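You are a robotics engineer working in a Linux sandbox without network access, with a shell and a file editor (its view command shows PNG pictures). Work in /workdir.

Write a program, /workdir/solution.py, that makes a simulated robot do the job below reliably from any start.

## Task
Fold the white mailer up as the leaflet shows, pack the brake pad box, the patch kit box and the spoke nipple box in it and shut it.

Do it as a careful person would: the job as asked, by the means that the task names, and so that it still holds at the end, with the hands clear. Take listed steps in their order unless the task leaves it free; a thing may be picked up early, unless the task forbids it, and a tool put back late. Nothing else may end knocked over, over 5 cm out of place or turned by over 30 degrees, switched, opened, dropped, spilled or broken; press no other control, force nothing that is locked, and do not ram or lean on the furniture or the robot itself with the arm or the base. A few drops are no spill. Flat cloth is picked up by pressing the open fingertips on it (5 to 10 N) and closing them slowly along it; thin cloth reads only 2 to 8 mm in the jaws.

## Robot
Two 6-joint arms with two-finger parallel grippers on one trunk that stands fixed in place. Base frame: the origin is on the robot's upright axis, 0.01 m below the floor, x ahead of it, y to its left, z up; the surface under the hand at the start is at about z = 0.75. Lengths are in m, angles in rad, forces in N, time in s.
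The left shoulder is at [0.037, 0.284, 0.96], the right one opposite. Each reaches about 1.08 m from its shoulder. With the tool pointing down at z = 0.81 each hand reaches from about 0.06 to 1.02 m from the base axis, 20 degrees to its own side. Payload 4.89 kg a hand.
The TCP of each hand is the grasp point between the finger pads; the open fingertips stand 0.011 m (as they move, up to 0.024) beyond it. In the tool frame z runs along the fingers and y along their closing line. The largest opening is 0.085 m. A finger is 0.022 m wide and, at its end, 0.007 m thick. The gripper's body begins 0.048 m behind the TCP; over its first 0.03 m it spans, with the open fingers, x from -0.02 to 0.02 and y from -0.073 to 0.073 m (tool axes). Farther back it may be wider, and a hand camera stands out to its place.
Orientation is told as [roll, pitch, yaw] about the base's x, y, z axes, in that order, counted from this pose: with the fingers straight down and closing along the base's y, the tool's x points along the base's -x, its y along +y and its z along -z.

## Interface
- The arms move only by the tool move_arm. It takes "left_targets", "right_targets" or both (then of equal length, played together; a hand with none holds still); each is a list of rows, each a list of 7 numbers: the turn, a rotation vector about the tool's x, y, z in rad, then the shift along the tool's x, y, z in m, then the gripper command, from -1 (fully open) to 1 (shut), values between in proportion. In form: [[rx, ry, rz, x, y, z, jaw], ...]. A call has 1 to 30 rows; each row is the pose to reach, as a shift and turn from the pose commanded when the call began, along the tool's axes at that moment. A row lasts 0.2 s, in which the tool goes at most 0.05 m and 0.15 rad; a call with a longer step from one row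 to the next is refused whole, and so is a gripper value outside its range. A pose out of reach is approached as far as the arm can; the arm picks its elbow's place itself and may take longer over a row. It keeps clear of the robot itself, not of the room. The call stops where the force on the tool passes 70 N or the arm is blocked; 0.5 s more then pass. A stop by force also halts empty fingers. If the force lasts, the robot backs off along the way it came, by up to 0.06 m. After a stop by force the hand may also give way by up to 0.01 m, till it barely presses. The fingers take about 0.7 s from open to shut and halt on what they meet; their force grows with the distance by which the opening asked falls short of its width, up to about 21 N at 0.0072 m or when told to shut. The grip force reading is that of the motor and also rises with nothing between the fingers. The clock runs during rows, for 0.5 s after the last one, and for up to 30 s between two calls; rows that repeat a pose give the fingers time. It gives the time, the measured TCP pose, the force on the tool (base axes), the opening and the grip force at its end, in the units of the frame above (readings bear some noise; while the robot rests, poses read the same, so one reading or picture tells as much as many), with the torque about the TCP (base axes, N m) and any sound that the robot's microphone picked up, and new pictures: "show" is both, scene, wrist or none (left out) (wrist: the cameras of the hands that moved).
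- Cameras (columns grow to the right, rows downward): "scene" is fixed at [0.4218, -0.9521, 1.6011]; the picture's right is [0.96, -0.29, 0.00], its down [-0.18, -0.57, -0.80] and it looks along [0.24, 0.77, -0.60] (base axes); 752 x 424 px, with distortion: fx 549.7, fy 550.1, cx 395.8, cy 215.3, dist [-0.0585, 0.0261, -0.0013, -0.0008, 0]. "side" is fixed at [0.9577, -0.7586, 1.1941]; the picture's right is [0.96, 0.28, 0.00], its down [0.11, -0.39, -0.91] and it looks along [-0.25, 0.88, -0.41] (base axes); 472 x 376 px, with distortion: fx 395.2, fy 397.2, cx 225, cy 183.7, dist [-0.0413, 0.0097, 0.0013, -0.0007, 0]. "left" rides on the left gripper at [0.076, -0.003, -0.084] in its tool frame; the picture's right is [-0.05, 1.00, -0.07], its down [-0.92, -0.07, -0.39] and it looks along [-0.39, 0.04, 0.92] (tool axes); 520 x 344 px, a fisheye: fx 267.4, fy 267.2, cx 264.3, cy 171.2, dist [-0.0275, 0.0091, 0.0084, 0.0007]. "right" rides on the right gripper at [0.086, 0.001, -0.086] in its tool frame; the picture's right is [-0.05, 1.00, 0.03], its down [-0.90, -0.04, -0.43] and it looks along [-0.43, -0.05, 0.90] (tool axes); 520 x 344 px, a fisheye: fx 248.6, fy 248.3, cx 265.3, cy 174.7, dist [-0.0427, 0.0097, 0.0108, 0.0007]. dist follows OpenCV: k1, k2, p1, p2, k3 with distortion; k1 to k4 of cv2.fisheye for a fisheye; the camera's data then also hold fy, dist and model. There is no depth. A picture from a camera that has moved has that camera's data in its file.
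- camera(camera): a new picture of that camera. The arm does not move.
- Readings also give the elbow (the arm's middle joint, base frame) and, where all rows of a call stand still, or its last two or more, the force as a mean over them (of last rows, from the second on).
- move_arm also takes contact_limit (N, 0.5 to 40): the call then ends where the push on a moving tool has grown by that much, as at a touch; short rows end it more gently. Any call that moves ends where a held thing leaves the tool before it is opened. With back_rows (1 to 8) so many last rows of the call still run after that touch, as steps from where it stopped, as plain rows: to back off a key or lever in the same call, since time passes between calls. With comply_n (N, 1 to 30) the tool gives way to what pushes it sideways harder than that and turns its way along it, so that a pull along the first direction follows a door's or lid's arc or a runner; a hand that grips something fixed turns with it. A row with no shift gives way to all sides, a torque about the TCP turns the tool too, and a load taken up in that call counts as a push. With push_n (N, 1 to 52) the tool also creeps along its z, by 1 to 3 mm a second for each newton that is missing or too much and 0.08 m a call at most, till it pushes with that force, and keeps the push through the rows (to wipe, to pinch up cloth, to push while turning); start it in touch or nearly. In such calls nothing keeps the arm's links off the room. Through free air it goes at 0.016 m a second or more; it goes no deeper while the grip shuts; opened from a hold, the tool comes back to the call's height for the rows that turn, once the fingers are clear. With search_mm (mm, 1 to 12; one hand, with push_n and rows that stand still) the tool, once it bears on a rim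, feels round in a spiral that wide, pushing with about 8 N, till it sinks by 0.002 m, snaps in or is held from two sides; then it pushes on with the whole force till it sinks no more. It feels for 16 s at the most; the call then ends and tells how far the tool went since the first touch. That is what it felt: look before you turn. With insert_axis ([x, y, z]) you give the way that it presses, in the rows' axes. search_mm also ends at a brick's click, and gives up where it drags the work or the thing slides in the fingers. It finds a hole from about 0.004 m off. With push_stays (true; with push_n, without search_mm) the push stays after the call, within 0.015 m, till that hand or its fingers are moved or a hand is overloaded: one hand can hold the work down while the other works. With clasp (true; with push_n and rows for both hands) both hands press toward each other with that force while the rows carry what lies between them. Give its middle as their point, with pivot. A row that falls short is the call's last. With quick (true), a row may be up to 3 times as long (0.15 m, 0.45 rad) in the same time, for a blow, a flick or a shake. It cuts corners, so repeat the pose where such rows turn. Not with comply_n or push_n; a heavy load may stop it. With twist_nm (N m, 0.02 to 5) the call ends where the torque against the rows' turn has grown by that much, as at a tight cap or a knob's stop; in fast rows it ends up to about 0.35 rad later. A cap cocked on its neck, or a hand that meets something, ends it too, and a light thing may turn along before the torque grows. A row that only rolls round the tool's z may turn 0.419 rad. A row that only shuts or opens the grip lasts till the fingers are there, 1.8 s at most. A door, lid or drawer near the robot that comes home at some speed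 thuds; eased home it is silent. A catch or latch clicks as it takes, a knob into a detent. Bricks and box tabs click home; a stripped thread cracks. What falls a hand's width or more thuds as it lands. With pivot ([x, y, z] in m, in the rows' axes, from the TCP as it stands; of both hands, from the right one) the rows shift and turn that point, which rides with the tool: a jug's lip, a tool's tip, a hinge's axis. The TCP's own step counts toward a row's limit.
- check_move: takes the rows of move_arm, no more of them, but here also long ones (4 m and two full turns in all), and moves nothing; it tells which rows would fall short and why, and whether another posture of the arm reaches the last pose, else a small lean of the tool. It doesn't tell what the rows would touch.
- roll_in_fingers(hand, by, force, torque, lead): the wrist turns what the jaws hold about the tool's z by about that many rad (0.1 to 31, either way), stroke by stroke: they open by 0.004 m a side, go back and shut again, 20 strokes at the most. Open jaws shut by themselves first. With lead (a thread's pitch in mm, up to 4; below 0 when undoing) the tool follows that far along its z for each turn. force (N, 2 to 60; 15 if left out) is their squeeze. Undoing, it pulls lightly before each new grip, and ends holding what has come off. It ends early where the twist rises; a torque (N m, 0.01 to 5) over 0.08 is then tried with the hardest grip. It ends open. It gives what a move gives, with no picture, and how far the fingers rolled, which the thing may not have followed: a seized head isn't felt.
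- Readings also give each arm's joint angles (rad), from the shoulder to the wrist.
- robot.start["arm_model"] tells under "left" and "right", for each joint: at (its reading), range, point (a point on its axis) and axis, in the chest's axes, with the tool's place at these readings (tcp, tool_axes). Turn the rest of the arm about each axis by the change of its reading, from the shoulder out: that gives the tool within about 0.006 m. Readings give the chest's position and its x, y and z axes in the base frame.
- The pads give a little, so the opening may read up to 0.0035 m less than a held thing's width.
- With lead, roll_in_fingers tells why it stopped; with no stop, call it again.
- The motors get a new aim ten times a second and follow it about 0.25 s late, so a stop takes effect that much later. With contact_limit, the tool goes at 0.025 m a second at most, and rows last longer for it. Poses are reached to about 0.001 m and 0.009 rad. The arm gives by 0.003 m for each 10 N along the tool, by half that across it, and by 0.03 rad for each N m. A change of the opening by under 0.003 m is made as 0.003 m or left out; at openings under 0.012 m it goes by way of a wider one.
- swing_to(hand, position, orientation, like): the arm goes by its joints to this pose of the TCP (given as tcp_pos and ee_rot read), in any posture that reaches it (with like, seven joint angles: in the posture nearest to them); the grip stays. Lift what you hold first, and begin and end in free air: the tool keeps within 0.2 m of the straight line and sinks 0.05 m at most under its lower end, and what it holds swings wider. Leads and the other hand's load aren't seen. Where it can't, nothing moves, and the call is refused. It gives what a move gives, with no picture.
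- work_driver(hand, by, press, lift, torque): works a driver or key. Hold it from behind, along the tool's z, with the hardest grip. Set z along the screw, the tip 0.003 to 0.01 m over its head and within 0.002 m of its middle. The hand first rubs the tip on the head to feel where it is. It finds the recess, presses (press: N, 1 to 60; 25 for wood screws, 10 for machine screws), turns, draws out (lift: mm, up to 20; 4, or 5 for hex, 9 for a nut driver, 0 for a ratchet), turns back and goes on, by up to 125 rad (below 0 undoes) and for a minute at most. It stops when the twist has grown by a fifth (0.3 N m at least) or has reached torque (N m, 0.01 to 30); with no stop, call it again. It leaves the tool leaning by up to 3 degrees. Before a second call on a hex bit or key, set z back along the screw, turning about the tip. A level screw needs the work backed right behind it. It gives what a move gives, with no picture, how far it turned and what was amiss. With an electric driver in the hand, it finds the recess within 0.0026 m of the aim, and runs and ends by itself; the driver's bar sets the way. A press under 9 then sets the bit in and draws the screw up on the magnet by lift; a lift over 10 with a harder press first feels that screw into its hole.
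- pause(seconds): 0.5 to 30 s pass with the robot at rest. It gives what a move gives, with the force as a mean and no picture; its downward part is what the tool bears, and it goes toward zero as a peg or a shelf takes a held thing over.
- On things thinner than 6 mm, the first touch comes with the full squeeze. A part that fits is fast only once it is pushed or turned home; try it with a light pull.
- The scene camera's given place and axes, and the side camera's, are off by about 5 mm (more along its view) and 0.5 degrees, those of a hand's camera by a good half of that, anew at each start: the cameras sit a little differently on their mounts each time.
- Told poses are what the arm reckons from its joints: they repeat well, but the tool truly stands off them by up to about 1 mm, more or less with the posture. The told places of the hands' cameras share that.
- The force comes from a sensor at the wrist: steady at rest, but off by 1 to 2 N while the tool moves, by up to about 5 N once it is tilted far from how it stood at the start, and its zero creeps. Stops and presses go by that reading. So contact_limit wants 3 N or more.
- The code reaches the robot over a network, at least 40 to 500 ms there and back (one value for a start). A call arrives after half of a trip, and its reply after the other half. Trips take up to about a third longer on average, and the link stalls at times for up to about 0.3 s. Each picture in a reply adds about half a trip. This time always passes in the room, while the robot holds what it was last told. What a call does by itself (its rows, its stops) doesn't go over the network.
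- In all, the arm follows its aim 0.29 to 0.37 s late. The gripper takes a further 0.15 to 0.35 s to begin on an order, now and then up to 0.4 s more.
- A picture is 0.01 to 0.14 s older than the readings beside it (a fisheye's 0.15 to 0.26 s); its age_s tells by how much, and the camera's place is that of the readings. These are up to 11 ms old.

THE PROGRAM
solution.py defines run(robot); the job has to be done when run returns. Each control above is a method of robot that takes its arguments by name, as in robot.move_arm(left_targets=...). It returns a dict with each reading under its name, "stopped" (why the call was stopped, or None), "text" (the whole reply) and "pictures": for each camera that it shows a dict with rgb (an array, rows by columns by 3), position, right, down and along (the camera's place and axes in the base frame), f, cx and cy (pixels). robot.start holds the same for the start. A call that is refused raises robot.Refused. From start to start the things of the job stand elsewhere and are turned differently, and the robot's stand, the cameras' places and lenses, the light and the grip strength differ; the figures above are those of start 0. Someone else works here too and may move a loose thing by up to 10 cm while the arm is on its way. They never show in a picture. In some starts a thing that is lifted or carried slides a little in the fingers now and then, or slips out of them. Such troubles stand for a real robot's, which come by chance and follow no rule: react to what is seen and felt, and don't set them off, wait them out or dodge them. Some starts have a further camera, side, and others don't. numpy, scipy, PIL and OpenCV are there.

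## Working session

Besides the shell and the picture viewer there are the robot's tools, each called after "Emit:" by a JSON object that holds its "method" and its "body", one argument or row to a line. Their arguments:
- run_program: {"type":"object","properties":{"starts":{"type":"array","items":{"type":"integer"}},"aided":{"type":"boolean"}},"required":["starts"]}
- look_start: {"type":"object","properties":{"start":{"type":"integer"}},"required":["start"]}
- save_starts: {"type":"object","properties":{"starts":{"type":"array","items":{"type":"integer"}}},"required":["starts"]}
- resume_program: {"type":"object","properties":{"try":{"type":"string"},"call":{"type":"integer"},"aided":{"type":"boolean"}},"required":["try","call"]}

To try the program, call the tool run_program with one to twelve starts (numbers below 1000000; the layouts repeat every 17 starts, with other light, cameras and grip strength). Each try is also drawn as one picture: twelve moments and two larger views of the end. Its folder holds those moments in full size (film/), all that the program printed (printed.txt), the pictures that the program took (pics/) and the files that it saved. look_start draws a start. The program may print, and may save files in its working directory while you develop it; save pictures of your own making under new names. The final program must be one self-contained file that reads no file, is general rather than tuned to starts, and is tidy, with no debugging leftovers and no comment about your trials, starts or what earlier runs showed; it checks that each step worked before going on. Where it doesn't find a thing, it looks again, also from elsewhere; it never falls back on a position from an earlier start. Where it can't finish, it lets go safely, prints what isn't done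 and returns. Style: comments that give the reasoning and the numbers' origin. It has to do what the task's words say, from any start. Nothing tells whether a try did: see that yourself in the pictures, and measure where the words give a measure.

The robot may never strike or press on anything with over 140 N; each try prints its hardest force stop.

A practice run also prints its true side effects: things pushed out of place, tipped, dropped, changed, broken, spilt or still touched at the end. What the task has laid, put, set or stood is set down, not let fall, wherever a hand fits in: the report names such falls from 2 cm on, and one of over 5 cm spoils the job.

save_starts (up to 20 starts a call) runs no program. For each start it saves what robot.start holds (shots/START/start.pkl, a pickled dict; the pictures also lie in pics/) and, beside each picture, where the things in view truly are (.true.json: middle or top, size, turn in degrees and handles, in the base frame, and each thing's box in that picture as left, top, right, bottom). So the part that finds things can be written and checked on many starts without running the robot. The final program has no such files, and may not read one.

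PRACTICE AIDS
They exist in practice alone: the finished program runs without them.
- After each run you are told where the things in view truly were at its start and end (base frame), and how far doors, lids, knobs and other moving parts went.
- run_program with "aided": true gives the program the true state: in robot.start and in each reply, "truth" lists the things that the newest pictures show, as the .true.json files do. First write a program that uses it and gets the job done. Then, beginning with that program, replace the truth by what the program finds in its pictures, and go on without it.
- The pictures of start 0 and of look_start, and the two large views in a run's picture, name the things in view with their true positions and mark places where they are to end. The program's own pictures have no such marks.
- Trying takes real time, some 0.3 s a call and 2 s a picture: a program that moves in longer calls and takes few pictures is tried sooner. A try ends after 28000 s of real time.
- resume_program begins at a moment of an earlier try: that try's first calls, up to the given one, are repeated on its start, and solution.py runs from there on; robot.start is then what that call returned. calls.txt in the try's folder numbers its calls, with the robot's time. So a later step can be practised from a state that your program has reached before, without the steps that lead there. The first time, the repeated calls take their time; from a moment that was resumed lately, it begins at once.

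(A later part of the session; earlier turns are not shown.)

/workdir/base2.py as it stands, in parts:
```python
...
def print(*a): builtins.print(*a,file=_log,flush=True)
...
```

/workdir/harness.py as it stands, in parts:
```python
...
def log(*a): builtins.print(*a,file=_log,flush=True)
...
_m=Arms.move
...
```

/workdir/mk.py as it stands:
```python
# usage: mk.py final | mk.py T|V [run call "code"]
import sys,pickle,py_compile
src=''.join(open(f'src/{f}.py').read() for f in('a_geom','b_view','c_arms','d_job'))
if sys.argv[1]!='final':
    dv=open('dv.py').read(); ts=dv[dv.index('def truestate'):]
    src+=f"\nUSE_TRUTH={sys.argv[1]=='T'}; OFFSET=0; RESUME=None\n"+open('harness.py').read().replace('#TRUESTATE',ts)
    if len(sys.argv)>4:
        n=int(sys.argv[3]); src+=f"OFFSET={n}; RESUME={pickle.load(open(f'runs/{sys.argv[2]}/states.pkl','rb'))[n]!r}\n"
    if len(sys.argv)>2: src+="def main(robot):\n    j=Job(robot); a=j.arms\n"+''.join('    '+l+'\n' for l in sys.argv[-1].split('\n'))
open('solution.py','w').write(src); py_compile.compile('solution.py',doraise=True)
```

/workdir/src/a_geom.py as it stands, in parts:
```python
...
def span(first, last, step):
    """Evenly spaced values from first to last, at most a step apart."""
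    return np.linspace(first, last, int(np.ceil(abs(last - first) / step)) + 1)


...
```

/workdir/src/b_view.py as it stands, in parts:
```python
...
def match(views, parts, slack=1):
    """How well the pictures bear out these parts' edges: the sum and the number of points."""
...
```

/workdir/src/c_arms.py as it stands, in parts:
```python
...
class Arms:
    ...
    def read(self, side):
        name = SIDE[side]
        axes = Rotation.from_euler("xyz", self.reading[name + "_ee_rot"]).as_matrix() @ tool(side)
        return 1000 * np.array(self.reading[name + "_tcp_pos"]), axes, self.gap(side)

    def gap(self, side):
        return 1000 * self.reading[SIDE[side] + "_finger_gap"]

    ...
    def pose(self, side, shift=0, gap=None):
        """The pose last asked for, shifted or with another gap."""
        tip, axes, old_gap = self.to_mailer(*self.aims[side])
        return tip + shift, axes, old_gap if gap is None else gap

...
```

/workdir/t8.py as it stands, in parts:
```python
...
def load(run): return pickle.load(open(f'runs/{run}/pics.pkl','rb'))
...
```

```bash
cd /workdir && cat t13.py; sed -n 230,236p runs/069_start400941/calls.txt | cut -c1-300; python3 t13.py 069 | cut -c1-200; cat x5.txt; echo; cat x0.txt
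```

```text
import glob,re,pickle,sys
for d in sorted(sum((glob.glob(f'runs/{p}*') for p in sys.argv[1:]),[])):
    try: S=pickle.load(open(d+'/states.pkl','rb')); P=pickle.load(open(d+'/pics.pkl','rb'))
    except Exception: continue
    L=open(d+'/log.txt').read().split('\n'); W={k[:5]:t['size'][1]*1000 for p in P for k,t in p['truth'].items() if k.endswith('box')}
    mx={h:max([int(m) for l in L if f' {h}[' in l for m in re.findall(r'g0\.0/(\d+)',l)] or [0]) for h in 'lr'}
    out=''; prev=False
    for l in L:
        if 'SPOT' in l: name=l.split()[2]
        m=re.match(r'\[(\d+)\|.*squeeze:\d+ (.)\[.* g([\d.]+)/(-?\d+)(.*)',l)
        if m:
            aims=pickle.loads(S[int(m[1])])[4]; c=aims[1 if m[2]=='l' else -1][2]; w=W.get(name,0)
            if not prev: out+=f' | {name[0]}{w:.0f}:'
            out+=f' {c-w:.1f}>{float(m[3])-w:.1f}/{m[4]}'+('X' if 'crack' in m[5] else '')
        prev=bool(m)
    if out: print(d[5:],mx,out[:260])
230 623.6 s move_arm
231 626.4 s move_arm
232 628.9 s move_arm
233 631.5 s move_arm
234 634.7 s move_arm
235 637.8 s move_arm
236 640.9 s move_arm
069_start123770 {'l': 43, 'r': 43}  | b43: 1.6>1.4/0 1.3>1.4/0 1.1>1.4/0 0.8>1.4/0 0.6>0.5/0 0.3>0.5/0 0.1>0.5/0 -0.2>0.5/0 -0.4>-0.2/2 -0.7>-0.2/0 -0.9>-0.2/4 | p45: 2.4>2.6/0 2.1>2.6/0 1.9>1.8/0 1.6
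069_start20 {'l': 70, 'r': 69}  | b39: 1.4>1.3/0 1.1>1.3/0 0.9>0.7/0 0.6>0.7/0 0.4>0.7/0 0.1>0.7/0 -0.1>-0.1/2 -0.4>0.3/1 -0.6>0.3/1 -0.9>-0.1/5 | p41: 1.3>1.8/0 1.0>1.0/0 0.8>1.0/0 0.5>1.0/0 0.3>0.2/
069_start202954 {'l': 31, 'r': 32}  | b42: 1.4>1.5/0 1.2>1.5/0 0.9>0.2/0 0.7>0.2/0 0.4>0.2/0 0.2>0.2/0 -0.1>0.2/0 -0.3>-0.4/0 -0.6>-0.4/0 -0.8>-0.4/0 -1.1>-0.7/1 -1.3>-0.7/1 -1.6>-1.4/2 -1.8>-0.7/1 -2
069_start27 {'l': 77, 'r': 77}  | b43: 1.7>1.6/0 1.5>1.6/0 1.2>1.6/0 1.0>1.6/0 0.7>0.6/0 0.5>0.6/0 0.2>0.2/0 -0.0>0.6/0 -0.3>-0.1/0 -0.5>0.2/0 -0.8>-0.1/4 | p45: 2.3>2.2/0 2.1>2.2/1 1.8>2.2/0 1.6>1.5/
069_start31 {'l': 83, 'r': 83}  | b43: 1.4>1.6/0 1.2>0.9/0 0.9>0.9/0 0.7>0.9/0 0.4>0.9/0 0.2>0.6/0 -0.1>-0.2/0 -0.3>-0.2/0 -0.6>-0.2/0 -0.8>-0.2/0 -1.1>-0.9/3 | p40: 1.2>1.8/0 0.9>1.0/0 0.7>0.3/0 0.4>
069_start382480 {'l': 35, 'r': 36}  | b43: 1.3>1.8/0 1.1>1.8/0 0.8>0.6/0 0.6>0.6/0 0.3>0.6/0 0.1>0.6/0 -0.2>-0.2/0 -0.4>-0.2/0 -0.7>-0.2/0 -0.9>-0.2/0 -1.2>-0.6/2 | p40: 1.2>1.2/0 0.9>1.2/0 0.7>0.4/0 
069_start400941 {'l': 16, 'r': 16}  | b42: 2.2>2.9/0 2.0>1.6/0 1.7>1.6/0 1.5>1.6/0 1.2>1.6/0 1.0>0.9/0 0.7>0.9/0 0.5>0.9/0 0.2>0.9/0 -0.0>-0.1/1 -0.3>-0.1/0 -0.5>-0.1/0 -0.8>-0.4/1 -1.0>-0.4/2 -1.3>-0
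069_start58557 {'l': 76, 'r': 76}  | b40: 2.3>2.5/0 2.1>2.5/0 1.8>1.5/1 1.6>1.5/0 1.3>1.5/0 1.1>1.5/0 0.8>0.5/0 0.6>0.5/0 0.3>0.5/0 0.1>0.8/0 -0.2>0.0/2 -0.4>0.0/0 -0.7>0.0/0 -0.9>0.0/2 -1.2>-0.5/4 | 
069_start691173 {'l': 26, 'r': 26}  | b43: 0.9>0.5/0 0.6>0.5/0 0.4>0.5/0 0.1>0.5/0 -0.1>0.5/0 -0.4>-0.2/0 -0.6>-0.2/0 -0.9>-0.2/0 -1.1>-0.2/2 -1.4>-0.2/3 | p39: 1.7>1.8/0 1.5>1.8/0 1.2>1.8/0 1.0>0.5/0
069_start779321 {'l': 37, 'r': 37}  | b38: 1.8>2.3/0 1.6>1.6/0 1.3>1.6/0 1.1>1.6/0 0.8>0.3/0 0.6>0.3/0 0.3>0.3/0 0.1>0.3/0 -0.2>-0.4/1 -0.4>0.0/0 -0.7>0.0/0 -0.9>-0.4/2 | p45: 1.5>1.5/0 1.3>1.5/0 1.0>
069_start909846 {'l': 86, 'r': 86}  | b43: 1.4>1.5/0 1.1>1.5/0 0.9>1.5/0 0.6>0.7/0 0.4>0.3/0 0.1>0.3/1 -0.1>0.3/0 -0.4>0.3/0 -0.6>-0.4/2 | p42: 2.3>2.8/0 2.1>2.1/0 1.8>1.7/0 1.6>2.1/1 1.3>1.7/0 1.1>1.
069_start91285 {'l': 36, 'r': 36}  | b40: 1.1>1.0/0 0.8>1.0/0 0.6>1.0/0 0.3>-0.1/0 0.1>-0.1/0 -0.2>-0.1/0 -0.4>-0.1/0 -0.7>-0.5/1 -0.9>-0.5/0 -1.2>-0.5/3 | p41: 1.4>1.9/0 1.2>1.9/0 0.9>0.4/0 0.7>0.4/0
T=SPY.T; m=T['white mailer']; j.adopt({**j.mailer,'x':m['centre'][0]*1000,'y':m['centre'][1]*1000,'z':m['centre'][2]*1000-1.5,'yaw':m['yaw']+90})
for s in SIDE: a.go(s,[j.aloft(vec(20,s*290,260),tool(s))],within=40); j.view(s)
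for n in CARTONS:
    t=T[n]; j.cartons[n]=dict(x=t['centre'][0]*1000,y=t['centre'][1]*1000,z=j.mailer['z'],yaw=t['yaw'],length=t['size'][0]*1000,width=t['size'][1]*1000,height=16)
def rd(s,w): return f"{a.gap(s)-w:.1f}/{a.reading[SIDE[s]+'_grip_force']:.0f}/{a.force(s)[2]:.0f}"+('X' if 'crack' in str(a.reading.get('heard')) else '')
def pure(s,g):
    tip,ax,g0=a.pose(s); a.move(s,[(tip+(tip_length(g)-tip_length(g0))*ax[:,2],ax,g)],hold=1,laden=True)
def refind(s,w):
    while w>20:
        w-=.7; pure(s,w+3.5); pure(s,w-.5)
        if a.reading[SIDE[s]+'_grip_force']>.9: return a.gap(s)+.3
    return w
V='HSRNTL'; res={v:'' for v in V}; rng=np.random.default_rng(1)
for n,s in zip(CARTONS,(1,-1,-1)):
    p=j.grasp_pose(s,n); w=j.cartons[n]['width']; a.go(s,[(p[0]+90*UP,*p[1:])]); j.view(s); a.go(s,[(p[0]+28*UP,*p[1:])]); a.wait(3)
    def place():
        t=T[n]; j.cartons[n].update(x=t['centre'][0]*1000,y=t['centre'][1]*1000,yaw=t['yaw']); x,y,turn=j.local(j.cartons[n]); return vec(x,y,0),turn
    _,t0=place(); p=j.grasp_pose(s,n); a.go(s,[(p[0]+28*UP,*p[1:])]); a.go(s,[(p[0]+3*UP,*p[1:])],step=5)
    sg=1 if (p[1]@about(Y,8))[2,2]>p[1][2,2] else -1
    for rep in range(6):
        for v in V:
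            if w<23: break
            P,t1=place(); R=about(UP,(t1-t0+90)%180-90+rng.uniform(-1,1))@p[1]; P=P+rng.uniform(-.7,.7)*R[:,1]+dict(R=9.5,N=11).get(v,7)*UP
            R=R@about(X,10) if v=='R' else R@about(Y,sg*27) if v=='N' else R
            a.heard=''; a.move(s,[(P+3*UP,R,w+4),(P,R,w+4)],hold=1); a.anchor(s)
            if v=='S': a.move(s,[a.pose(s,gap=w+7.5)]+[a.pose(s,gap=w+2.8)]*3+[a.pose(s,gap=w-1.8)],hold=2,laden=True)
            elif v=='T': pure(s,w-.1); pure(s,w-3.2)
            else: pure(s,w-(.7 if v=='L' else 1.8))
            f=a.reading[SIDE[s]+'_grip_force']; st=a.reading['stopped']
            bad=a.heard or st or (f<1 and a.gap(s)<w-1.1) or a.gap(s)<w-1.7 or a.gap(s)>w+2
            res[v]+=(f" [{rd(s,w)}{'s'*bool(st)}]" if bad else f' {f:.0f}')
            if bad: w=refind(s,w); res[v]+=f'w{w:.1f}'
            a.heard=''; pure(s,w+4); res[v]+='!'*bool(a.heard)
    a.grip(s,w+12); a.go(s,[a.pose(s,90*UP)])
    for v in res: res[v]+=' |'
for v in res: log('PROBE',v,res[v])

T=SPY.T; m=T['white mailer']; j.adopt({**j.mailer,'x':m['centre'][0]*1000,'y':m['centre'][1]*1000,'z':m['centre'][2]*1000-1.5,'yaw':m['yaw']+90})
for s in SIDE: a.go(s,[j.aloft(vec(20,s*290,260),tool(s))],within=40); j.view(s)
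for n in CARTONS:
    t=T[n]; j.cartons[n]=dict(x=t['centre'][0]*1000,y=t['centre'][1]*1000,z=j.mailer['z'],yaw=t['yaw'],length=t['size'][0]*1000,width=t['size'][1]*1000,height=16)
def rd(s,w): return f"{a.gap(s)-w:.1f}/{a.reading[SIDE[s]+'_grip_force']:.0f}/{a.force(s)[2]:.0f}"+('X' if 'crack' in str(a.reading.get('heard')) else '')
```

```bash
cd /workdir && W=150 ./lg 069_start202954 245 312 | grep -v travel
```

```text
[246] pick:1268 r[-143.6 -218.5 99.9] F[0.3 0.2 -0.4] g57.9/0 
 SPOT 247 patch [-145.2 -220.9 52.3 73.5 43.8] ERR[-0.3 -1. 0.5 -1.5 -1.2]
[249] pick:1268 r[-145.6 -220.9 34.2] F[-0.4 0.2 -0.1] g57.9/0 
 SPOT 250 patch [-145.4 -220.6 52.2 73.7 44. ] ERR[-0.4 -0.7 0.4 -1.3 -1. ]
[252] pick:1271 r[-145.2 -220.8 5.1] F[-0.5 -0.1 -0.1] g57.9/0 
[253] squeeze:1254 r[-145.1 -220.7 4.7] F[-0.1 0. -0.1] g46.1/0 
[254] squeeze:1254 r[-145.1 -220.7 4.7] F[-0.5 0. -0.6] g46.1/0 
[255] squeeze:1254 r[-145.1 -220.7 4.7] F[-0.3 -0.1 -0.6] g46.1/0 
[256] squeeze:1254 r[-145.1 -220.7 4.8] F[-0.1 0.1 -0.5] g46.1/0 
[257] squeeze:1254 r[-145.1 -220.7 4.7] F[-0.3 0.2 -0.7] g46.1/0 
[258] squeeze:1254 r[-145.1 -220.6 4.4] F[-0. -0.1 -0.6] g44.8/0 
[259] squeeze:1254 r[-145.1 -220.6 4.4] F[-0.1 0. -0.4] g44.8/0 
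[260] squeeze:1254 r[-145.1 -220.6 4.4] F[-0.3 0.2 -0.5] g44.8/0 
[261] squeeze:1254 r[-145.1 -220.6 4.4] F[-0.4 0. -0.4] g44.5/2 
[262] squeeze:1254 r[-145.1 -220.6 4.5] F[-0.1 0.2 -0.4] g44.8/1 
[263] squeeze:1254 r[-145.1 -220.6 4.4] F[-0.1 -0.2 -0.4] g44.5/2 
[264] squeeze:1254 r[-145. -220.6 4.5] F[-0.1 -0.1 -0.4] g43.2/0 crack 
[265] squeeze:1254 r[-145.1 -220.6 4.7] F[-0.5 -0.2 -0.5] g43.2/0 
[266] squeeze:1254 r[-145.1 -220.6 4.7] F[-0.3 -0.2 -0.5] g43.2/0 
[267] squeeze:1254 r[-145.1 -220.7 4.7] F[-0.2 -0.1 -0.5] g43.2/0 
[268] squeeze:1254 r[-145.1 -220.7 4.6] F[-0.1 0. -0.7] g42.2/0 
[269] squeeze:1254 r[-145.1 -220.7 4.6] F[-0. -0.3 -0.6] g42.2/0 
[270] squeeze:1254 r[-145.1 -220.7 4.6] F[0.1 -0. -0.5] g42.2/0 
[271] squeeze:1254 r[-145.2 -220.7 4.5] F[0. 0. -0.3] g42.2/0 
[272] squeeze:1254 r[-145.2 -220.7 4.3] F[0. 0.2 -0.4] g41.3/0 
[273] squeeze:1254 r[-145.2 -220.7 4.3] F[-0.1 0.4 -0.7] g41.3/0 
[274] squeeze:1254 r[-145.2 -220.7 4.3] F[-0.1 0.2 -0.5] g41.3/0 
[275] squeeze:1254 r[-145.2 -220.7 4.3] F[-0.4 0.1 -0.5] g41.3/0 
[276] squeeze:1254 r[-145.3 -220.6 4.1] F[-0.3 0. -0.7] g40.0/0 
[277] release:1308 r[-145.6 -220.8 4.4] F[-0.2 -0.1 -0.5] g48.0/0 
 SPOT 279 patch [-145. -220.8 52.3 73.8 36.4] ERR[0. -0.9 0.5 -1.2 -8.6] VISIONOFF
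[282] pick:1268 r[-144.8 -220.6 100.9] F[-0.2 -0.2 -0.9] g51.2/0 
 SPOT 283 patch [-145. -220.7 52.3 73.5 36.3] ERR[-0. -0.8 0.5 -1.5 -8.7] VISIONOFF
[285] pick:1268 r[-145. -219.9 33.6] F[-0.1 0. -0.3] g51.2/0 
 SPOT 286 patch [-145.5 -220.5 52.3 73.5 36.2] ERR[-0.5 -0.6 0.5 -1.5 -8.8] VISIONOFF
[288] pick:1271 r[-145.4 -220.8 5.9] F[0.3 0.1 -0.1] g51.2/0 
[289] squeeze:1254 r[-145. -220.9 5.5] F[-0.1 0.3 -0.7] g38.1/0 
[290] squeeze:1254 r[-145. -220.9 5.5] F[0.1 0.2 -0.7] g38.1/0 
[291] squeeze:1254 r[-145. -220.9 5.7] F[0. 0.1 -0.6] g38.1/0 
[292] squeeze:1254 r[-145. -221. 5.8] F[-0.2 0.2 -0.6] g38.1/0 
[293] squeeze:1254 r[-145. -221. 5.4] F[-0.1 -0.2 -0.5] g37.1/0 
[294] squeeze:1254 r[-145. -221. 5.4] F[0.1 0.2 -0.7] g37.1/0 
[295] squeeze:1254 r[-145. -221. 5.3] F[-0.2 0.2 -0.4] g37.1/0 
[296] squeeze:1254 r[-145. -221. 5.4] F[0. 0.1 -0.4] g37.1/0 
[297] squeeze:1254 r[-145. -221. 5.3] F[-0.1 0.1 -0.1] g36.5/1 
[298] squeeze:1254 r[-145. -221. 5.4] F[-0.1 0.2 -0.3] g36.8/0 
[299] squeeze:1254 r[-145. -221. 5.2] F[-0.2 0.1 -1. ] g36.5/2 
[300] squeeze:1254 r[-145. -221. 5.4] F[-0.2 0.1 -0.6] g36.8/1 
[301] squeeze:1254 r[-145. -221.1 5.3] F[-0.3 -0.2 -0.4] g36.5/2 
[302] squeeze:1254 r[-145. -221.1 5.3] F[-0.3 0.1 -0.6] g36.5/3 
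[303] place:1295 r[2.1 0.5 90.1] F[0.1 0.1 -0.8] g36.5/3 patch=[3 1 93]1/0 
[304] place:1299 r[3.1 -47.1 94.8] F[0. 0.4 -0.9] g36.5/3 patch=[4 -46 98]-0/20 
[305] place:1300 r[3.6 -47.6 13.9] F[-0.1 -0.8 1.5] g35.8/3 patch=[4 -46 17]-0/19 
[306] release:1308 r[3.5 -47.3 13.7] F[0.9 -0.4 1.8] g41.9/0 patch=[4 -49 11]-0/0 
 LOOK 309 inspect:1227 0s q0.35 d[-0.4 -0.1 0. ] ERR[-0.1 0.2 0.2] 
 SPOT 309 patch [3.9 -49.6 -0.3 73.5 36.2] ERR[-0.1 -0.4 -0.1 -1.5 -8.8] VISIONOFF
```

```bash
cd /workdir && cat > t22.py <<'EOF'
# squeeze tails: command-w > gap-w / force, only steps with command < w
import glob,re,pickle,sys
rows=[]
for d in sorted(sum((glob.glob(f'runs/{p}*') for p in sys.argv[1:]),[])):
    try: S=pickle.load(open(d+'/states.pkl','rb')); P=pickle.load(open(d+'/pics.pkl','rb'))
    except Exception: continue
    L=open(d+'/log.txt').read().split('\n'); W={k[:5]:t['size'][1]*1000 for p in P for k,t in p['truth'].items() if k.endswith('box')}
    mx=max([int(m) for l in L for m in re.findall(r'g0\.0/(\d+)',l)] or [0])
    seqs=[]; prev=False
    for l in L:
        if 'SPOT' in l: name=l.split()[2]
        m=re.match(r'\[(\d+)\|.*squeeze:\d+ (.)\[.* g([\d.]+)/(-?[\d.]+)(.*)',l)
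        if m:
            aims=pickle.loads(S[int(m[1])])[4]; c=aims[1 if m[2]=='l' else -1][2]; w=W.get(name,0)
            if not prev: seqs.append([name[0]])
            if -2.6<c-w<-.2: seqs[-1].append((w-c,m[4]+('X' if 'crack' in m[5] else '')))
        prev=bool(m)
    if seqs: rows.append((mx,d[5:].replace('start',''),' | '.join(q[0]+(f'{q[1][0]:.1f}: '+' '.join(x[1] for x in q[1:])+f' ({q[-1][0]:.1f})' if q[1:] else '') for q in seqs[:4])))
for r in sorted(rows): print(*r)
EOF
python3 t22.py 069 051 048 054 065
```

```text
16 069_400941 b0.3: 0 0 1 2 2 2 0X 0 0 0 (2.5) | b2.0: 0 0 0 (2.5)
19 048_2 b0.3: 0 2 2 (0.8) | p0.2: 0 0 1 2 2 (1.2) | s0.4: 2 2 2 4 (1.2)
19 048_5 b0.3: 0 0 0 1 2 2 3 (1.8) | p0.4: 0 1 2 2 (1.1) | s0.3: 1 2 (0.6)
19 051_29 b0.4: 0 0 0 2 2 (1.4) | p0.4: 0 0 1 2 2 3 (1.7) | p0.4: 0 0 2 1 2 (1.4) | s0.4: 0 1 1 2 2 3 (1.7)
22 048_11 b0.4: 0 0 2 2 (1.1) | p0.3: 1 0 0 2 3 (1.3) | s0.4: 2 2 (0.7)
24 051_25 b0.3: 1 0 0 1 0 2 (1.5) | p0.4: 0 0 2 2 (1.1) | s0.3: 2 (0.3)
26 069_691173 b0.4: 0 0 0 2 3 (1.4) | p0.3: 0 1 2 3 (1.0) | s0.3: 0 3 (0.6)
27 051_26 b0.2: 0 1 2 3 (1.0) | p0.2: 0 2 (0.5) | s0.4: 0 0 2 3 (1.1)
32 069_202954 b0.3: 0 0 0 1 1 2 1 2 3 (2.3) | p0.2: 0 0 2 1 2 0X 0 0 0 0 (2.5) | p | s0.4: 2 1 2 (0.9)
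34 051_32 b0.3: 1 3 (0.6) | p0.3: 2 (0.3) | s0.2: 2 1 3 (0.7)
36 069_382480 b0.4: 0 0 0 2 (1.2) | p0.3: 0 0 0 0 3 (1.3) | s0.3: 0 2 (0.5)
36 069_91285 b0.4: 0 1 0 3 (1.2) | p0.3: 0 0 3 (0.8) | s0.3: 0 1 0 3 (1.1)
37 069_779321 b0.4: 0 0 2 (0.9) | p0.2: 0 1 1 2 1 3 (1.5) | s0.4: 1 2 1 2 (1.2)
38 048_16 b0.2: 1 1 0 3 (1.0) | p0.3: 0 0 2 0 3 (1.3) | s0.2: 0 0 0 3 (1.0)
38 051_24 b0.3: 0 2 (0.5) | p0.4: 2 0 3 (0.9) | s0.4: 0 4 (0.7)
39 051_23 b0.2: 1 0 0 3 (1.0) | p0.4: 3 (0.4) | s0.3: 0 2 (0.6)
43 069_123770 b0.4: 2 0 4 (0.9) | p | s0.4: 3 (0.4)
44 048_1 b0.4: 1 0 2 (0.9) | p0.3: 2 (0.3) | s0.2: 0 0 3 (0.7)
45 048_7 b0.4: 1 0 4 (0.9) | p0.3: 0 2 1 4 (1.0) | s0.3: 0 3 (0.6)
56 051_17 b0.4: 0 2 (0.7) | p0.4: 1 0 3 (0.9) | s0.4: 2 2 1 3 (1.2)
56 051_30 b0.3: 2 1 4 (0.8) | p0.2: 0 2 0 0 4 (1.2) | s0.3: 0 3 (0.6)
61 048_12 b0.2: 1 0 0 0 4 (1.2) | p0.3: 0 0 4 (0.8) | s0.3: 0 0 0 4 (1.1)
65 048_3 b0.2: 0 0 4 (0.7) | p0.4: 0 3 (0.6) | s0.3: 3 (0.3)
67 048_10 b0.3: 0 0 2 1 1 3 (1.5) | p0.4: 2 2 3 (0.9) | s0.4: 0 3 (0.7)
69 051_20 b0.2: 1 0 5 (0.7) | p0.2: 0 0 3 (0.7) | s
70 069_20 b0.4: 1 1 5 (0.9) | p0.2: 0 0 3 (0.7) | s0.4: 1 5 (0.7)
71 065_592219 b0.3: 1 0 4 (0.8) | p0.3: 0 3 (0.6) | s0.4: 0 1 4 (0.9)
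73 051_21 b0.3: 0 0 0 2 (1.1) | p0.4: 2 1 1 4 (1.2) | s0.4: 3 (0.4)
76 069_58557 b0.4: 0 0 2 4 (1.2) | p0.4: 4 (0.4) | s0.3: 1 1 3 (0.8)
77 069_27 b0.3: 0 0 4 (0.8) | p | s0.4: 2 (0.4)
80 048_15 b | p | s0.4: 4 (0.4)
80 054_828126 b0.2: 0 1 1 0 4 (1.2) | p0.3: 1 0 3 (0.8) | s0.3: 1 4 (0.6)
81 048_6 b0.3: 0 0 0 3 (1.0) | p | s0.3: 0 4 (0.6)
83 051_31 b0.4: 0 1 1 1 3 (1.4) | p0.3: 0 0 0 2 2 4 (1.6) | s0.4: 0 1 3 (0.9)
83 069_31 b0.3: 0 0 0 3 (1.1) | p0.3: 1 1 0 0 3 (1.3) | s0.4: 0 3 (0.6)
86 069_909846 b0.4: 0 2 (0.6) | p | s0.3: 0 5 (0.5)
```

```bash
cd /workdir && for r in 041 042 043; do for d in runs/${r}_*; do echo $d $(grep -o "g0.0/[0-9]*" $d/log.txt | sort | tail -1); grep PROBE $d/log.txt | cut -c1-330; done; done; cat x7.txt | tail -22
```

```text
runs/041_start12
PROBE H  6 3 3 [6.1/1/-0s]w35.0 [-1.1/3/-0s]w34.2 [4.2/1/0s]w33.9 | [1.0/2/1Xs]w36.4 10 8 [0.8/2/1s]w31.9 3 [7.3/1/1s]w30.3 | 7 4 [7.5/0/0s]w34.7 4 4 4 |
PROBE S  7 6 7 4 7 5 | 7 8 8 3 3 6 | [7.8/0/0s]w36.7 5 6 [7.3/1/0s]w34.2 [-0.6/3/0s]w33.9 5 |
PROBE R  11 11 12 9 13 10 | 11 13 11 10 9 11 | 10 10 10 9 10 10 |
PROBE N  [-1.9/0/-0s]w37.5 [1.7/2/-0Xs]w35.9 4 5 8 5 | 9 8 [-2.5/0/-0s]w33.6 2 5 [7.8/0/0s]w29.1 | [2.2/1/0Xs]w35.6 4 4 3 4 4 |
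PROBE T  13 14 15 11 15 10 | 16 19 19 10 10 18 | 16 11 15 18 11 10 |
PROBE L  1 1 1 0 1 0 | 2 2 2 0 0 0 | 1 0 0 2 1 0 |
runs/041_start6
PROBE H  6 4 5 [-1.5/0/-0s]w29.8 [7.1/1/0s]w26.0 | 10 [-1.5/0/1s]w29.4 [8.1/0/0s]w22.3 | [-1.9/0/0Xs]w33.5 [8.0/1/1s]w29.4 11 |
PROBE S  6 7 [-0.9/0/0Xs]w34.7 8 [5.3/2/-1s]w23.9 | 9 8 | 8 7 [7.1/1/1s]w23.5 |
PROBE R  12 [8.2/0/0s]w42.1 14 12 12 | 13 14 | 13 13 19 |
PROBE N  6 [-1.2/1/-1]w41.2 6 7 [8.0/0/-1s]w22.3 | [-1.7/0/-0Xs]w34.7 [6.3/2/0s]w25.1 | 6 [-1.8/0/0s]w27.0 [8.1/0/0s]w21.1 |
PROBE T  12 13 22 17 | 21 22 | 21 24 |
PROBE L  2 2 3 1 | 3 2 | 2 2 |
runs/042_start10
PROBE T  w43.0 [-3.3/5/0]w40.3 [-2.8/7/1X]w38.6 [-3.0/7/0]w36.8 [-2.5/8/1]w35.4 | w45.0 [-3.4/6/2]w42.7 [-3.0/7/0X]w40.8 [-2.7/7/0]w39.2 [-2.5/8/0]w37.6 | w40.0 [-2.7/6/1]w37.8 [-2.7/6/0X]w35.9 [-2.7/8/0]w34.3 [-2.2/9/0]w33.0 |
PROBE A  [7.0/1/0s]w31.9 -1.1/11 -0.6/8 [-2.7/0/-0s]w30.0 -1.1/7 -1.1/7 | -1.1/9 -1.7/8 -1.1/8 -1.1/8 -1.7/7 -1.7/7 | [-1.4/2/-0s]w30.0 -1.6/11 -1.1/8 -1.1/8 -1.1/8 -1.1/8 |
PROBE B  | -1.1/5 -1.1/6 [-1.6/0/-0s]w26.0 [8.0/0/-0s]w22.7 | |
PROBE U  -1.6/12 -1.6/9 -1.1/8 [-4.1/0/-0s]w21.9 | [-3.3/1/-1s]w34.3 -1.6/10 -1.6/9 -1.6/8 | -1.6/12 -1.6/9 [6.5/1/-1s]w22.7 |
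PROBE L  | | |
runs/042_start12
PROBE T  w40.0 -0.8/12 -0.5/19 -0.8/15 -0.8/16 | w41.0 -1.0/18 -1.0/18 -0.7/16 -1.0/14 | w39.0 -0.9/18 -0.6/18 -0.9/15 -0.6/15 |
PROBE A  -0.8/9 -1.1/29 -1.9/3 -1.6/1 -1.9/5 -1.6/2 | -0.7/10 -0.7/15 -0.7/10 -0.7/15 -0.7/9 -0.7/13 | -0.1/15 -0.6/10 -0.9/16 -0.6/10 -0.6/15 -0.6/9 |
PROBE B  -1.6/3 -1.6/1 [-1.6/0/-0]w38.4 -0.3/4 | [-2.6/0/-0]w39.2 -0.8/8 -0.8/7 -0.8/7 | -0.6/9 -0.6/8 -0.6/7 -0.6/7 |
PROBE U  -1.9/5 -1.9/6 -1.6/7 -1.9/7 | -0.7/13 -0.7/14 -0.7/13 -0.7/14 | -0.6/12 -0.6/13 -0.6/14 -0.6/14 |
PROBE L  0.0/4 -0.3/1 -0.3/4 -0.3/2 | -0.8/3 -0.3/1 -0.3/0 -0.3/0 | -0.1/3 -0.1/2 -0.1/4 -0.1/2 |
runs/042_start6
PROBE T  w43.0 -1.2/11 -1.2/15 -1.2/11 -1.5/16 | w42.0 [-2.0/14/2]w41.2 [-2.5/3/1Xs]w39.0 -1.5/18 -0.9/15 | w40.0 -1.3/16 -1.3/12 [-2.8/0/0Xs]w37.2 -0.9/16 |
PROBE A  -1.2/11 -1.2/10 -1.2/8 -0.5/10 -1.2/14 -1.2/11 | -0.9/11 -0.6/11 -0.9/10 -0.9/9 -0.9/9 -0.9/8 | -0.9/11 -1.5/6 [-1.9/7/1]w36.0 -0.7/11 -0.7/10 -0.7/17 |
PROBE B  -0.6/12 -0.3/10 -0.3/8 -0.3/9 | [-1.5/0/1]w29.4 -0.6/11 -0.6/10 -0.6/9 | -1.5/45 [-2.4/0/-0]w27.6 [5.6/1/0s]w23.9 |
PROBE U  -1.5/16 -1.5/12 -1.5/11 [-2.7/0/0Xs]w35.0 | -1.5/14 -0.9/10 [6.3/0/1s]w37.2 [-2.5/5/1]w35.6 | [-2.5/6/6]w32.8 -0.9/18 -0.9/22 -0.9/13 |
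PROBE L  -0.3/5 -0.3/7 0.3/3 -0.3/6 | -0.3/4 -0.3/2 -0.3/6 -0.3/2 | |
runs/043_start0
PROBE brake 0.1 0.1 0.9 0.1 1.6 2.1 -1.07>-0.1 push 3.7 z4.6 wt1.6 slip[-0.2 -0.8 -0.5] tilt0 f2.3 
PROBE brake 0.3 0.0 0.0 1.5 1.8 1.6 1.6 2.2 -1.73>-0.1 wt1.7 slip[-0.4 -0.   1. ] tilt0 f2.6 
PROBE brake 0.0 0.8 0.0 0.0 1.5 1.7 2.1 -1.44>-0.1 wt1.1 slip[ -0.7  -0.3 -14.6] tilt0 f0.1 
PROBE brake 0.4 0.1 0.1 1.3 1.8 2.0 -1.21>-0.1 wt1.5 slip[-0.1 -0.5 -0.1] tilt0 f1.9 
PROBE patch 0.0 0.8 0.3 1.9 1.5 2.7 -1.27>0.4 push 3.8 z5.9 wt0.7 slip[ 0.5 -0.3  0.3] tilt0 f1.6 
PROBE patch 0.1 0.1 0.0 1.3 1.7 2.3 -1.06>-0.4 wt0.7 slip[0.2 0.  0.2] tilt0 f1.8 
PROBE patch 0.3 0.5 0.1 1.7 1.7 2.0 -1.27>-0.4 wt1.0 slip[0.1 0.1 0. ] tilt0 f2.0 
PROBE patch 0.4 0.1 1.5 1.5 1.3 1.5 2.2 -1.57>0.4 wt0.7 slip[-0.4 -0.3  0.8] tilt0 f2.7 
PROBE spoke 0.0 0.4 0.0 0.2 1.7 1.9 2.1 -1.32>0.0 push 3.6 z5.8 wt1.1 slip[ 0.1 -0.3  0.2] tilt0 f2.4 
PROBE spoke 0.8 0.4 1.9 1.9 1.7 2.1 -1.33>0.0 wt0.8 slip[0.6 0.3 0.3] tilt0 f2.0 
PROBE spoke 0.1 0.1 0.1 2.2 -0.77>0.0 wt1.0 slip[ 0.2 -0.1  0.1] tilt0 f1.4 
PROBE spoke 0.0 0.8 0.0 0.9 2.1 -0.87>0.3 wt1.1 slip[-0.5  0.2  0. ] tilt0 f1.7 
runs/043_start10
PROBE brake 0.0 0.1 0.0 1.1 1.0 3.0 -1.07>-0.9 push 5.7 z5.4 wt0.3 slip[ 0.4 -0.4  0. ] tilt0 f3.0 
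PROBE brake 0.1 0.2 0.2 2.0 -0.73>-0.6 wt0.3 slip[-0.9  0.  -0.4] tilt0 f2.1 
PROBE brake 0.1 0.1 0.2 1.8 0.7 3.4 -1.19>-0.9 wt0.6 slip[0.1 0.7 0.3] tilt0 f3.2 
PROBE brake 0.1 0.2 0.0 1.8 1.0 1.0 3.0 -1.46>-0.9 wt0.5 slip[-0.2 -0.2  0.1] tilt0 f3.2 
PROBE patch 1.6 1.3 0.5 2.8 -0.77>-0.2 push 2.4 z5.5 wt1.7 slip[ 0.3  0.  -0.1] tilt0 f2.4 
PROBE patch 0.1 0.1 1.8 1.3 3.2 -0.81>-0.7 wt1.0 slip[-0.5 -0.9 -0.3] tilt0 f3.5 
PROBE patch 0.8 0.8 1.9 1.2 2.7 -1.02>-0.2 wt1.9 slip[ 0.6  0.6 -0.2] tilt0 f3.6 
PROBE patch 0.5 0.3 2.4 -0.57>-0.2 wt1.5 slip[-1.2 -0.4 -0.1] tilt0 f2.6 
PROBE spoke 0.0 0.1 1.8 1.0 3.7 -0.82>-0.3 push 5.5 z5.5 wt1.7 slip[0.  0.2 0.1] tilt0 f3.2 
PROBE spoke 0.2 1.6 1.3 4.4 -0.83>-0.3 wt1.7 slip[0.1 0.3 0.3] tilt0 f2.6 
PROBE spoke 0.5 0.0 1.9 1.1 3.1 -1.02>-0.3 wt1.6 slip[-0.6 -0.   0.3] tilt0 f3.1 
PROBE spoke 0.1 0.1 1.4 1.3 4.1 -0.87>-0.3 wt1.5 slip[ 0.3 -0.6  0.4] tilt0 f3.1 
runs/043_start12
PROBE brake 0.1 0.0 0.0 0.0 2.5 -0.82>-0.5 push 4.5 z5.7 wt1.7 slip[-0.2 -0.1 -0.7] tilt0 f2.1 
PROBE brake 0.1 0.1 0.9 1.0 0.5 2.9 -1.23>-0.5 wt1.1 slip[ 0.3 -0.1  0.5] tilt0 f3.5 
PROBE brake 0.1 0.0 0.1 1.9 1.3 4.2 -1.19>-0.5 wt1.3 slip[ 0.3 -0.5  0.1] tilt0 f3.8 
PROBE brake 0.0 0.0 1.9 0.6 0.1 3.5 -1.21>-0.8 wt1.8 slip[ 0.2 -0.2 -0.3] tilt0 f4.1 
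PROBE patch 0.0 0.2 3.9 -0.52>0.2 push 4.0 z5.1 wt0.8 slip[ 0.1  0.2 -0.3] tilt0 f3.1 
PROBE patch 0.0 0.8 0.8 0.6 0.0 3.7 -1.06>-0.7 wt1.0 slip[-0.2 -0.1  0.4] tilt0 f3.7 
PROBE patch 0.0 1.8 1.5 0.1 3.3 -1.02>-0.1 wt0.6 slip[-0.4  0.1 -0.5] tilt0 f3.8 
PROBE patch 0.0 0.0 1.8 1.1 4.0 -1.07>-0.1 wt0.8 slip[0.5 0.2 0.8] tilt0 f4.2 
PROBE spoke 0.0 0.0 1.2 0.7 0.2 4.7 -1.07>-0.6 push 4.7 z5.8 wt0.4 slip[ 0.5 -0.3  0.1] tilt0 f4.6 
PROBE spoke 0.0 0.0 2.0 -0.58>-0.1 wt0.9 slip[ 0.3 -0.8  0.1] tilt0 f1.6 
PROBE spoke 0.0 0.5 0.2 0.2 3.0 -1.02>-0.1 wt-0.1 slip[ 1.2 -0.1 -0.2] tilt0 f3.3 
PROBE spoke 0.0 0.2 2.1 -0.37>-0.1 wt0.4 slip[0.1 0.5 0. ] tilt0 f2.2 
runs/043_start6
PROBE brake 0.1 0.1 0.3 1.6 0.9 0.8 4.0 -1.32>-0.5 push 4.4 z5.3 wt1.2 slip[-0.6 -0.5  0.4] tilt0 f4.4 
PROBE brake 0.5 0.1 1.9 1.2 1.1 3.6 -1.23>-0.5 wt0.7 slip[-0.1  0.3  0. ] tilt0 f3.0 
PROBE brake 0.1 0.0 0.4 1.6 1.6 3.8 -1.19>-0.5 wt0.9 slip[-0.1  0.1 -0.4] tilt0 f3.8 
PROBE brake 0.6 0.1 0.0 2.2 -0.71>-0.5 wt0.9 slip[-0.3 -0.8 -0.6] tilt0 f2.2 
PROBE patch 1.3 0.3 3.4 -0.52>-0.2 push 5.3 z5.4 wt0.6 slip[0. 0. 0.] tilt0 f3.8 
PROBE patch 1.6 0.9 0.9 3.8 -0.56>-0.2 wt1.1 slip[-0.2  0.4  0.1] tilt0 f3.9 
PROBE patch 1.8 1.3 4.0 -0.52>-0.2 wt0.5 slip[-0.4 -0.7  0.2] tilt0 f4.4 
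PROBE patch 2.0 -0.07>0.5 wt0.9 slip[0.3 0.  0.1] tilt0 f2.1 
PROBE spoke 1.2 0.4 0.5 5.3 -0.57>0.0 push 3.7 z6.4 wt1.2 slip[0.2 0.  0.3] tilt0 f4.4 
PROBE spoke 3.9 -0.08>0.9 wt0.4 slip[0.1 0.5 0.6] tilt0 f3.2 
PROBE spoke 0.2 3.7 -0.27>0.0 wt0.9 slip[-0.3  0.2  0. ] tilt0 f3.6 
PROBE spoke 2.0 0.13>0.3 wt1.4 slip[-0.6 -0.4  0.4] tilt0 f2.2 
def rd(s,w): return f"{a.gap(s)-w:.1f}/{a.reading[SIDE[s]+'_grip_force']:.0f}/{a.force(s)[2]:.0f}"+('X' if 'crack' in str(a.reading.get('heard')) else '')
rng=np.random.default_rng(1)
for n,s in zip(CARTONS,(1,-1,-1)):
    p=j.grasp_pose(s,n); w=j.cartons[n]['width']; a.go(s,[(p[0]+90*UP,*p[1:])]); j.view(s); a.go(s,[(p[0]+28*UP,*p[1:])]); a.wait(3); z0=a.force(s)[2]
    def place():
        t=T[n]; j.cartons[n].update(x=t['centre'][0]*1000,y=t['centre'][1]*1000,yaw=t['yaw']); x,y,turn=j.local(j.cartons[n]); return vec(x,y,0),turn
    _,t0=place(); p=j.grasp_pose(s,n); a.go(s,[(p[0]+28*UP,*p[1:])]); a.go(s,[(p[0]+3*UP,*p[1:])],step=5)
    for rep in range(4):
        P,t1=place(); R=about(UP,(t1-t0+90)%180-90+rng.uniform(-1,1))@p[1]; P=P+rng.uniform(-.7,.7)*R[:,1]+6*UP+rng.uniform(-2,2)*R[:,0]*(1,1,0)
        a.heard=''; a.move(s,[(P,R,w+8)],hold=1); a.anchor(s); g=w+rng.uniform(-.1,.2); o=[]
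        while g>w-3:
            st=a.move(s,[a.pose(s,gap=g+4.5)]*3+[a.pose(s,gap=g)],hold=2); f=a.reading[SIDE[s]+'_grip_force']; o.append(f"{f:.1f}"+'s'*bool(st))
            if f>=2: break
            g-=.25
        rel=lambda: a.frame.T@(np.array(T[n]['centre'])*1000-a.origin)-a.tip(s)
        r0=rel(); m=f'{g-w:.2f}>{a.gap(s)-w:.1f}'; a.move(s,[a.pose(s,15*UP)],hold=1,laden=True); a.wait(1); wt=z0-a.force(s)[2]
        a.move(s,[a.pose(s,25*UP),a.pose(s),a.pose(s,25*Y*s),a.pose(s)],step=25,hold=8,laden=True); r1=rel(); f2=a.reading[SIDE[s]+'_grip_force']; tilt=T[n]['tilt']
        if rep==0:
            a.move(s,[a.pose(s,-14*UP)],hold=1); a.move(s,[a.pose(s,-3*UP)],step=.5); m+=f' push {a.force(s)[2]-z0:.1f} z{a.tip(s)[2]:.1f}'
        else: a.move(s,[a.pose(s,-14.5*UP)],step=5)
        a.grip(s,w+8); log('PROBE',n[:5],*o,m,f'wt{wt:.1f} slip{r1-r0} tilt{tilt:.0f} f{f2:.1f}',a.heard)
    a.grip(s,w+12); a.go(s,[a.pose(s,90*UP)])
```

```bash
cd /workdir
cat > xc.txt <<'EOF'
s=1
def g(*seq,**k):
    _m(a,s,[a.pose(s,gap=x) for x in seq],hold=2,**k); return f'{a.gap(s):.1f}'
for back in (4.5,3.2,3.75,6.1):
    log('PROBE back',back,*[g(*[c+back]*3,c) for c in span(44,41,.25)])
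log('PROBE fixed 50',*[g(50,50,50,c) for c in span(44,41,.25)])
log('PROBE 2mm',*[g(c+9,c+9,c+9,c+3,c+3,c+3,c+3,c+1) for c in span(44,41,.25)])
log('PROBE from below',*[g(30,30,30,c) for c in span(44,41,.25)])
log('PROBE random',*[f'{c:.2f}>'+g(c+4.5,c+4.5,c+4.5,c) for c in (42.5,30.3,42.3,30.5,42.7,30.7,42.1,30.1,42.9,30.9,42.4,42.6,42.4)])
EOF
python3 mk.py V "$(cat xc.txt)"; W=190 ./lg 069_start779321 340 376
```

```text
[340] bend_wing:1434 r[50.5 -92.3 115.3] F[-1.3 2.8 -1.6] g30.0/0 rW=43 
[341] travel:631 r[12.2 -131.2 149.8] F[-0.4 2.5 -2.3] g30.0/0 
[342] bend_wing:1436 r[74.1 -125.1 113.5] F[-1.6 2.1 -7.2] g41.9/0 
[343] bend_wing:1437 r[47.8 -85.6 116. ] F[-2. 0.2 -8.4] g41.9/0 rW=92 white=[-1 2 3]1/1 brake=[0 53 12]1/1 spoke=[2 2 12]1/1 
[344] bend_wing:1439 r[57.4 -45.2 115.1] F[-2.3 0.6 -8.2] g14.9/1 Lid=-7 rW=163 
[345] bend_wing:1442 r[29. -45. 119.] F[-2.2 1.9 -7.6] g72.9/0 rW=88 
[346] travel:631 r[34. -124.4 160. ] F[-2.2 2.7 -7.4] g72.9/0 
[347] travel:631 r[-35.2 -201.7 190.6] F[0.3 1.7 -3.6] g85.1/0 
 LOOK 348 bend_wing:1444 1s q0.34 Lid=-7 rW=86 d[-0.4 0.8 0.3] ERR[0.5 0.1 -0.3] lfE:92/90 lO:93/90 lT:90/93 lI:83/86 rT:86/93 rI:84/86
[349] let_go:841 l[-57.1 19.8 39.1] F[1.2 1.9 2.3] g34.7/0 
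[350] travel:631 l[-57. 45.5 88.2] F[1.3 1.8 2.1] g34.7/0 lW=79 brake=[3 52 11]0/0 
[351] travel:631 l[-43.4 198.2 190.4] F[1.1 1.2 1.8] g85.1/0 
 LOOK 352 shut:1511 0s q0.34 d[-0.6 0.9 -0.6] ERR[-0.7 0.4 -0.4] lfE:92/90 lW:85/79 lT:90/93 lI:83/86 rT:85/93 rI:83/86
[354] pin:815 r[-0.6 -95.4 131.8] F[-0.8 1.3 -2.6] g85.1/0 
[355] pin:816 r[-0.3 -95.1 71.6] F[-0.3 1.6 -2.8] g85.1/0 
[356] pin:817 r[0.1 -95.2 67.8] F[-6. 1.3 24.1] g85.5/1 
[357] close_lid:1466 l[35.2 0.9 161.3] F[0.7 0.7 0.5] g85.1/0 
[358] close_lid:1467 l[-35.9 5.1 150.5] F[20.6 25.5 49.4] g86.8/5 Lid=22 lT=97 white=[-19 3 2]11/0 brake=[-27 54 12]11/0 patch=[-4 -49 12]11/0 spoke=[-16 4 11]11/0 
[359] close_lid:1469 l[-29.6 3.8 149.9] F[-5.4 22.3 37.2] g86.8/41 lT=95 rfE=91 white=[-21 2 3]13/1 brake=[-33 53 14]14/1 patch=[-5 -49 13]13/1 spoke=[-19 4 13]13/1 
[360] close_lid:1471 l[-9.6 4.9 147.3] F[-3.1 8.2 14.5] g80.5/16 Lid=20 T=77 white=[-13 1 2]11/0 brake=[-24 51 12]12/0 patch=[1 -53 12]11/0 spoke=[-12 2 12]12/0 STOP stopped in row 15 (left 
[361] close_lid:1472 l[-12.9 -0.6 108.5] F[24.6 8. 54. ] g65.3/45 Lid=22 T=109 white=[-18 -4 2]13/0 brake=[-31 47 12]13/0 patch=[-3 -56 12]13/0 spoke=[-17 -3 11]13/0 
[362] close_lid:1475 l[-20.6 -1. 119.3] F[4.4 12.5 54.7] g80.9/45 Lid=20 T=89 
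[363] press_lid:1480 l[-16.4 -0.5 118.1] F[4. 5.4 16.1] g66.0/18 Lid=8 T=110 white=[-33 -7 2]14/0 brake=[-46 45 11]16/0 patch=[-16 -60 12]15/0 spoke=[-31 -6 11]14/0 TOUCH
[365] travel:631 l[-17.7 -1.4 120.7] F[6.1 0.6 -1.2] g66.3/17 Lid=6 white=[-36 -7 3]15/1 brake=[-49 44 13]16/1 patch=[-18 -61 13]15/1 spoke=[-33 -6 13]15/1 
[366] travel:631 l[-18.1 -2.1 189.4] F[1. -0.3 -2.2] g62.7/4 B=87 Lid=-30 white=[7 11 48]9/38 brake=[-19 58 49]8/38 patch=[-4 -49 40]5/38 spoke=[-18 5 39]5/38 
[367] travel:631 r[0.6 -119.6 119.2] F[-0.7 1.4 -3. ] g85.1/0 Lid=-15 white=[-18 6 52]9/22 brake=[-43 53 59]7/22 patch=[-29 -55 50]7/22 spoke=[-43 0 51]7/22 
[368] travel:631 r[-33.8 -200.6 189.8] F[-0.1 2.4 -3. ] g85.1/0 
[369] travel:631 l[-45.2 198.3 191.4] F[1.2 0.9 1.4] g85.1/0 B=89 Lid=-2 T=62 white=[-17 57 2]19/0 brake=[-48 101 11]19/0 patch=[-16 2 12]19/0 spoke=[-41 48 11]19/0 
 LOOK 370 shut_lid:1496 2s q0.39 Lid=-2 T=62 d[-15.8 58.4 18.6] ERR[-0.7 0.6 0.1] lfE:92/90 lW:82/78 lT:89/94 lI:83/85 rT:85/93
[371] pin:815 r[-0.7 -95.8 131.4] F[-0.3 0.6 -3.6] g85.1/0 
[372] pin:816 r[0.2 -96.7 72.4] F[-0.7 1.7 -3.1] g85.1/0 
[373] pin:817 r[0.6 -96.5 67.6] F[-7. 2.4 24.9] g85.5/1 
[374] close_lid:1466 l[28.3 1. 162.1] F[0.4 -0.2 0.8] g85.1/0 
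[375] close_lid:1467 l[-36.3 3.9 151.3] F[23.3 29.1 52.6] g86.8/4 B=91 Lid=22 lW=77 white=[-18 3 2]10/0 brake=[-44 50 12]11/0 patch=[-27 -51 12]11/0 spoke=[-44 -4 11]10/0 
[376] close_lid:1469 l[-30.6 2.9 150.4] F[-4.8 23.1 38.5] g86.8/41 white=[-22 2 3]12/1 brake=[-49 49 14]12/1 patch=[-28 -53 13]12/1 spoke=[-47 -5 13]12/1 
```

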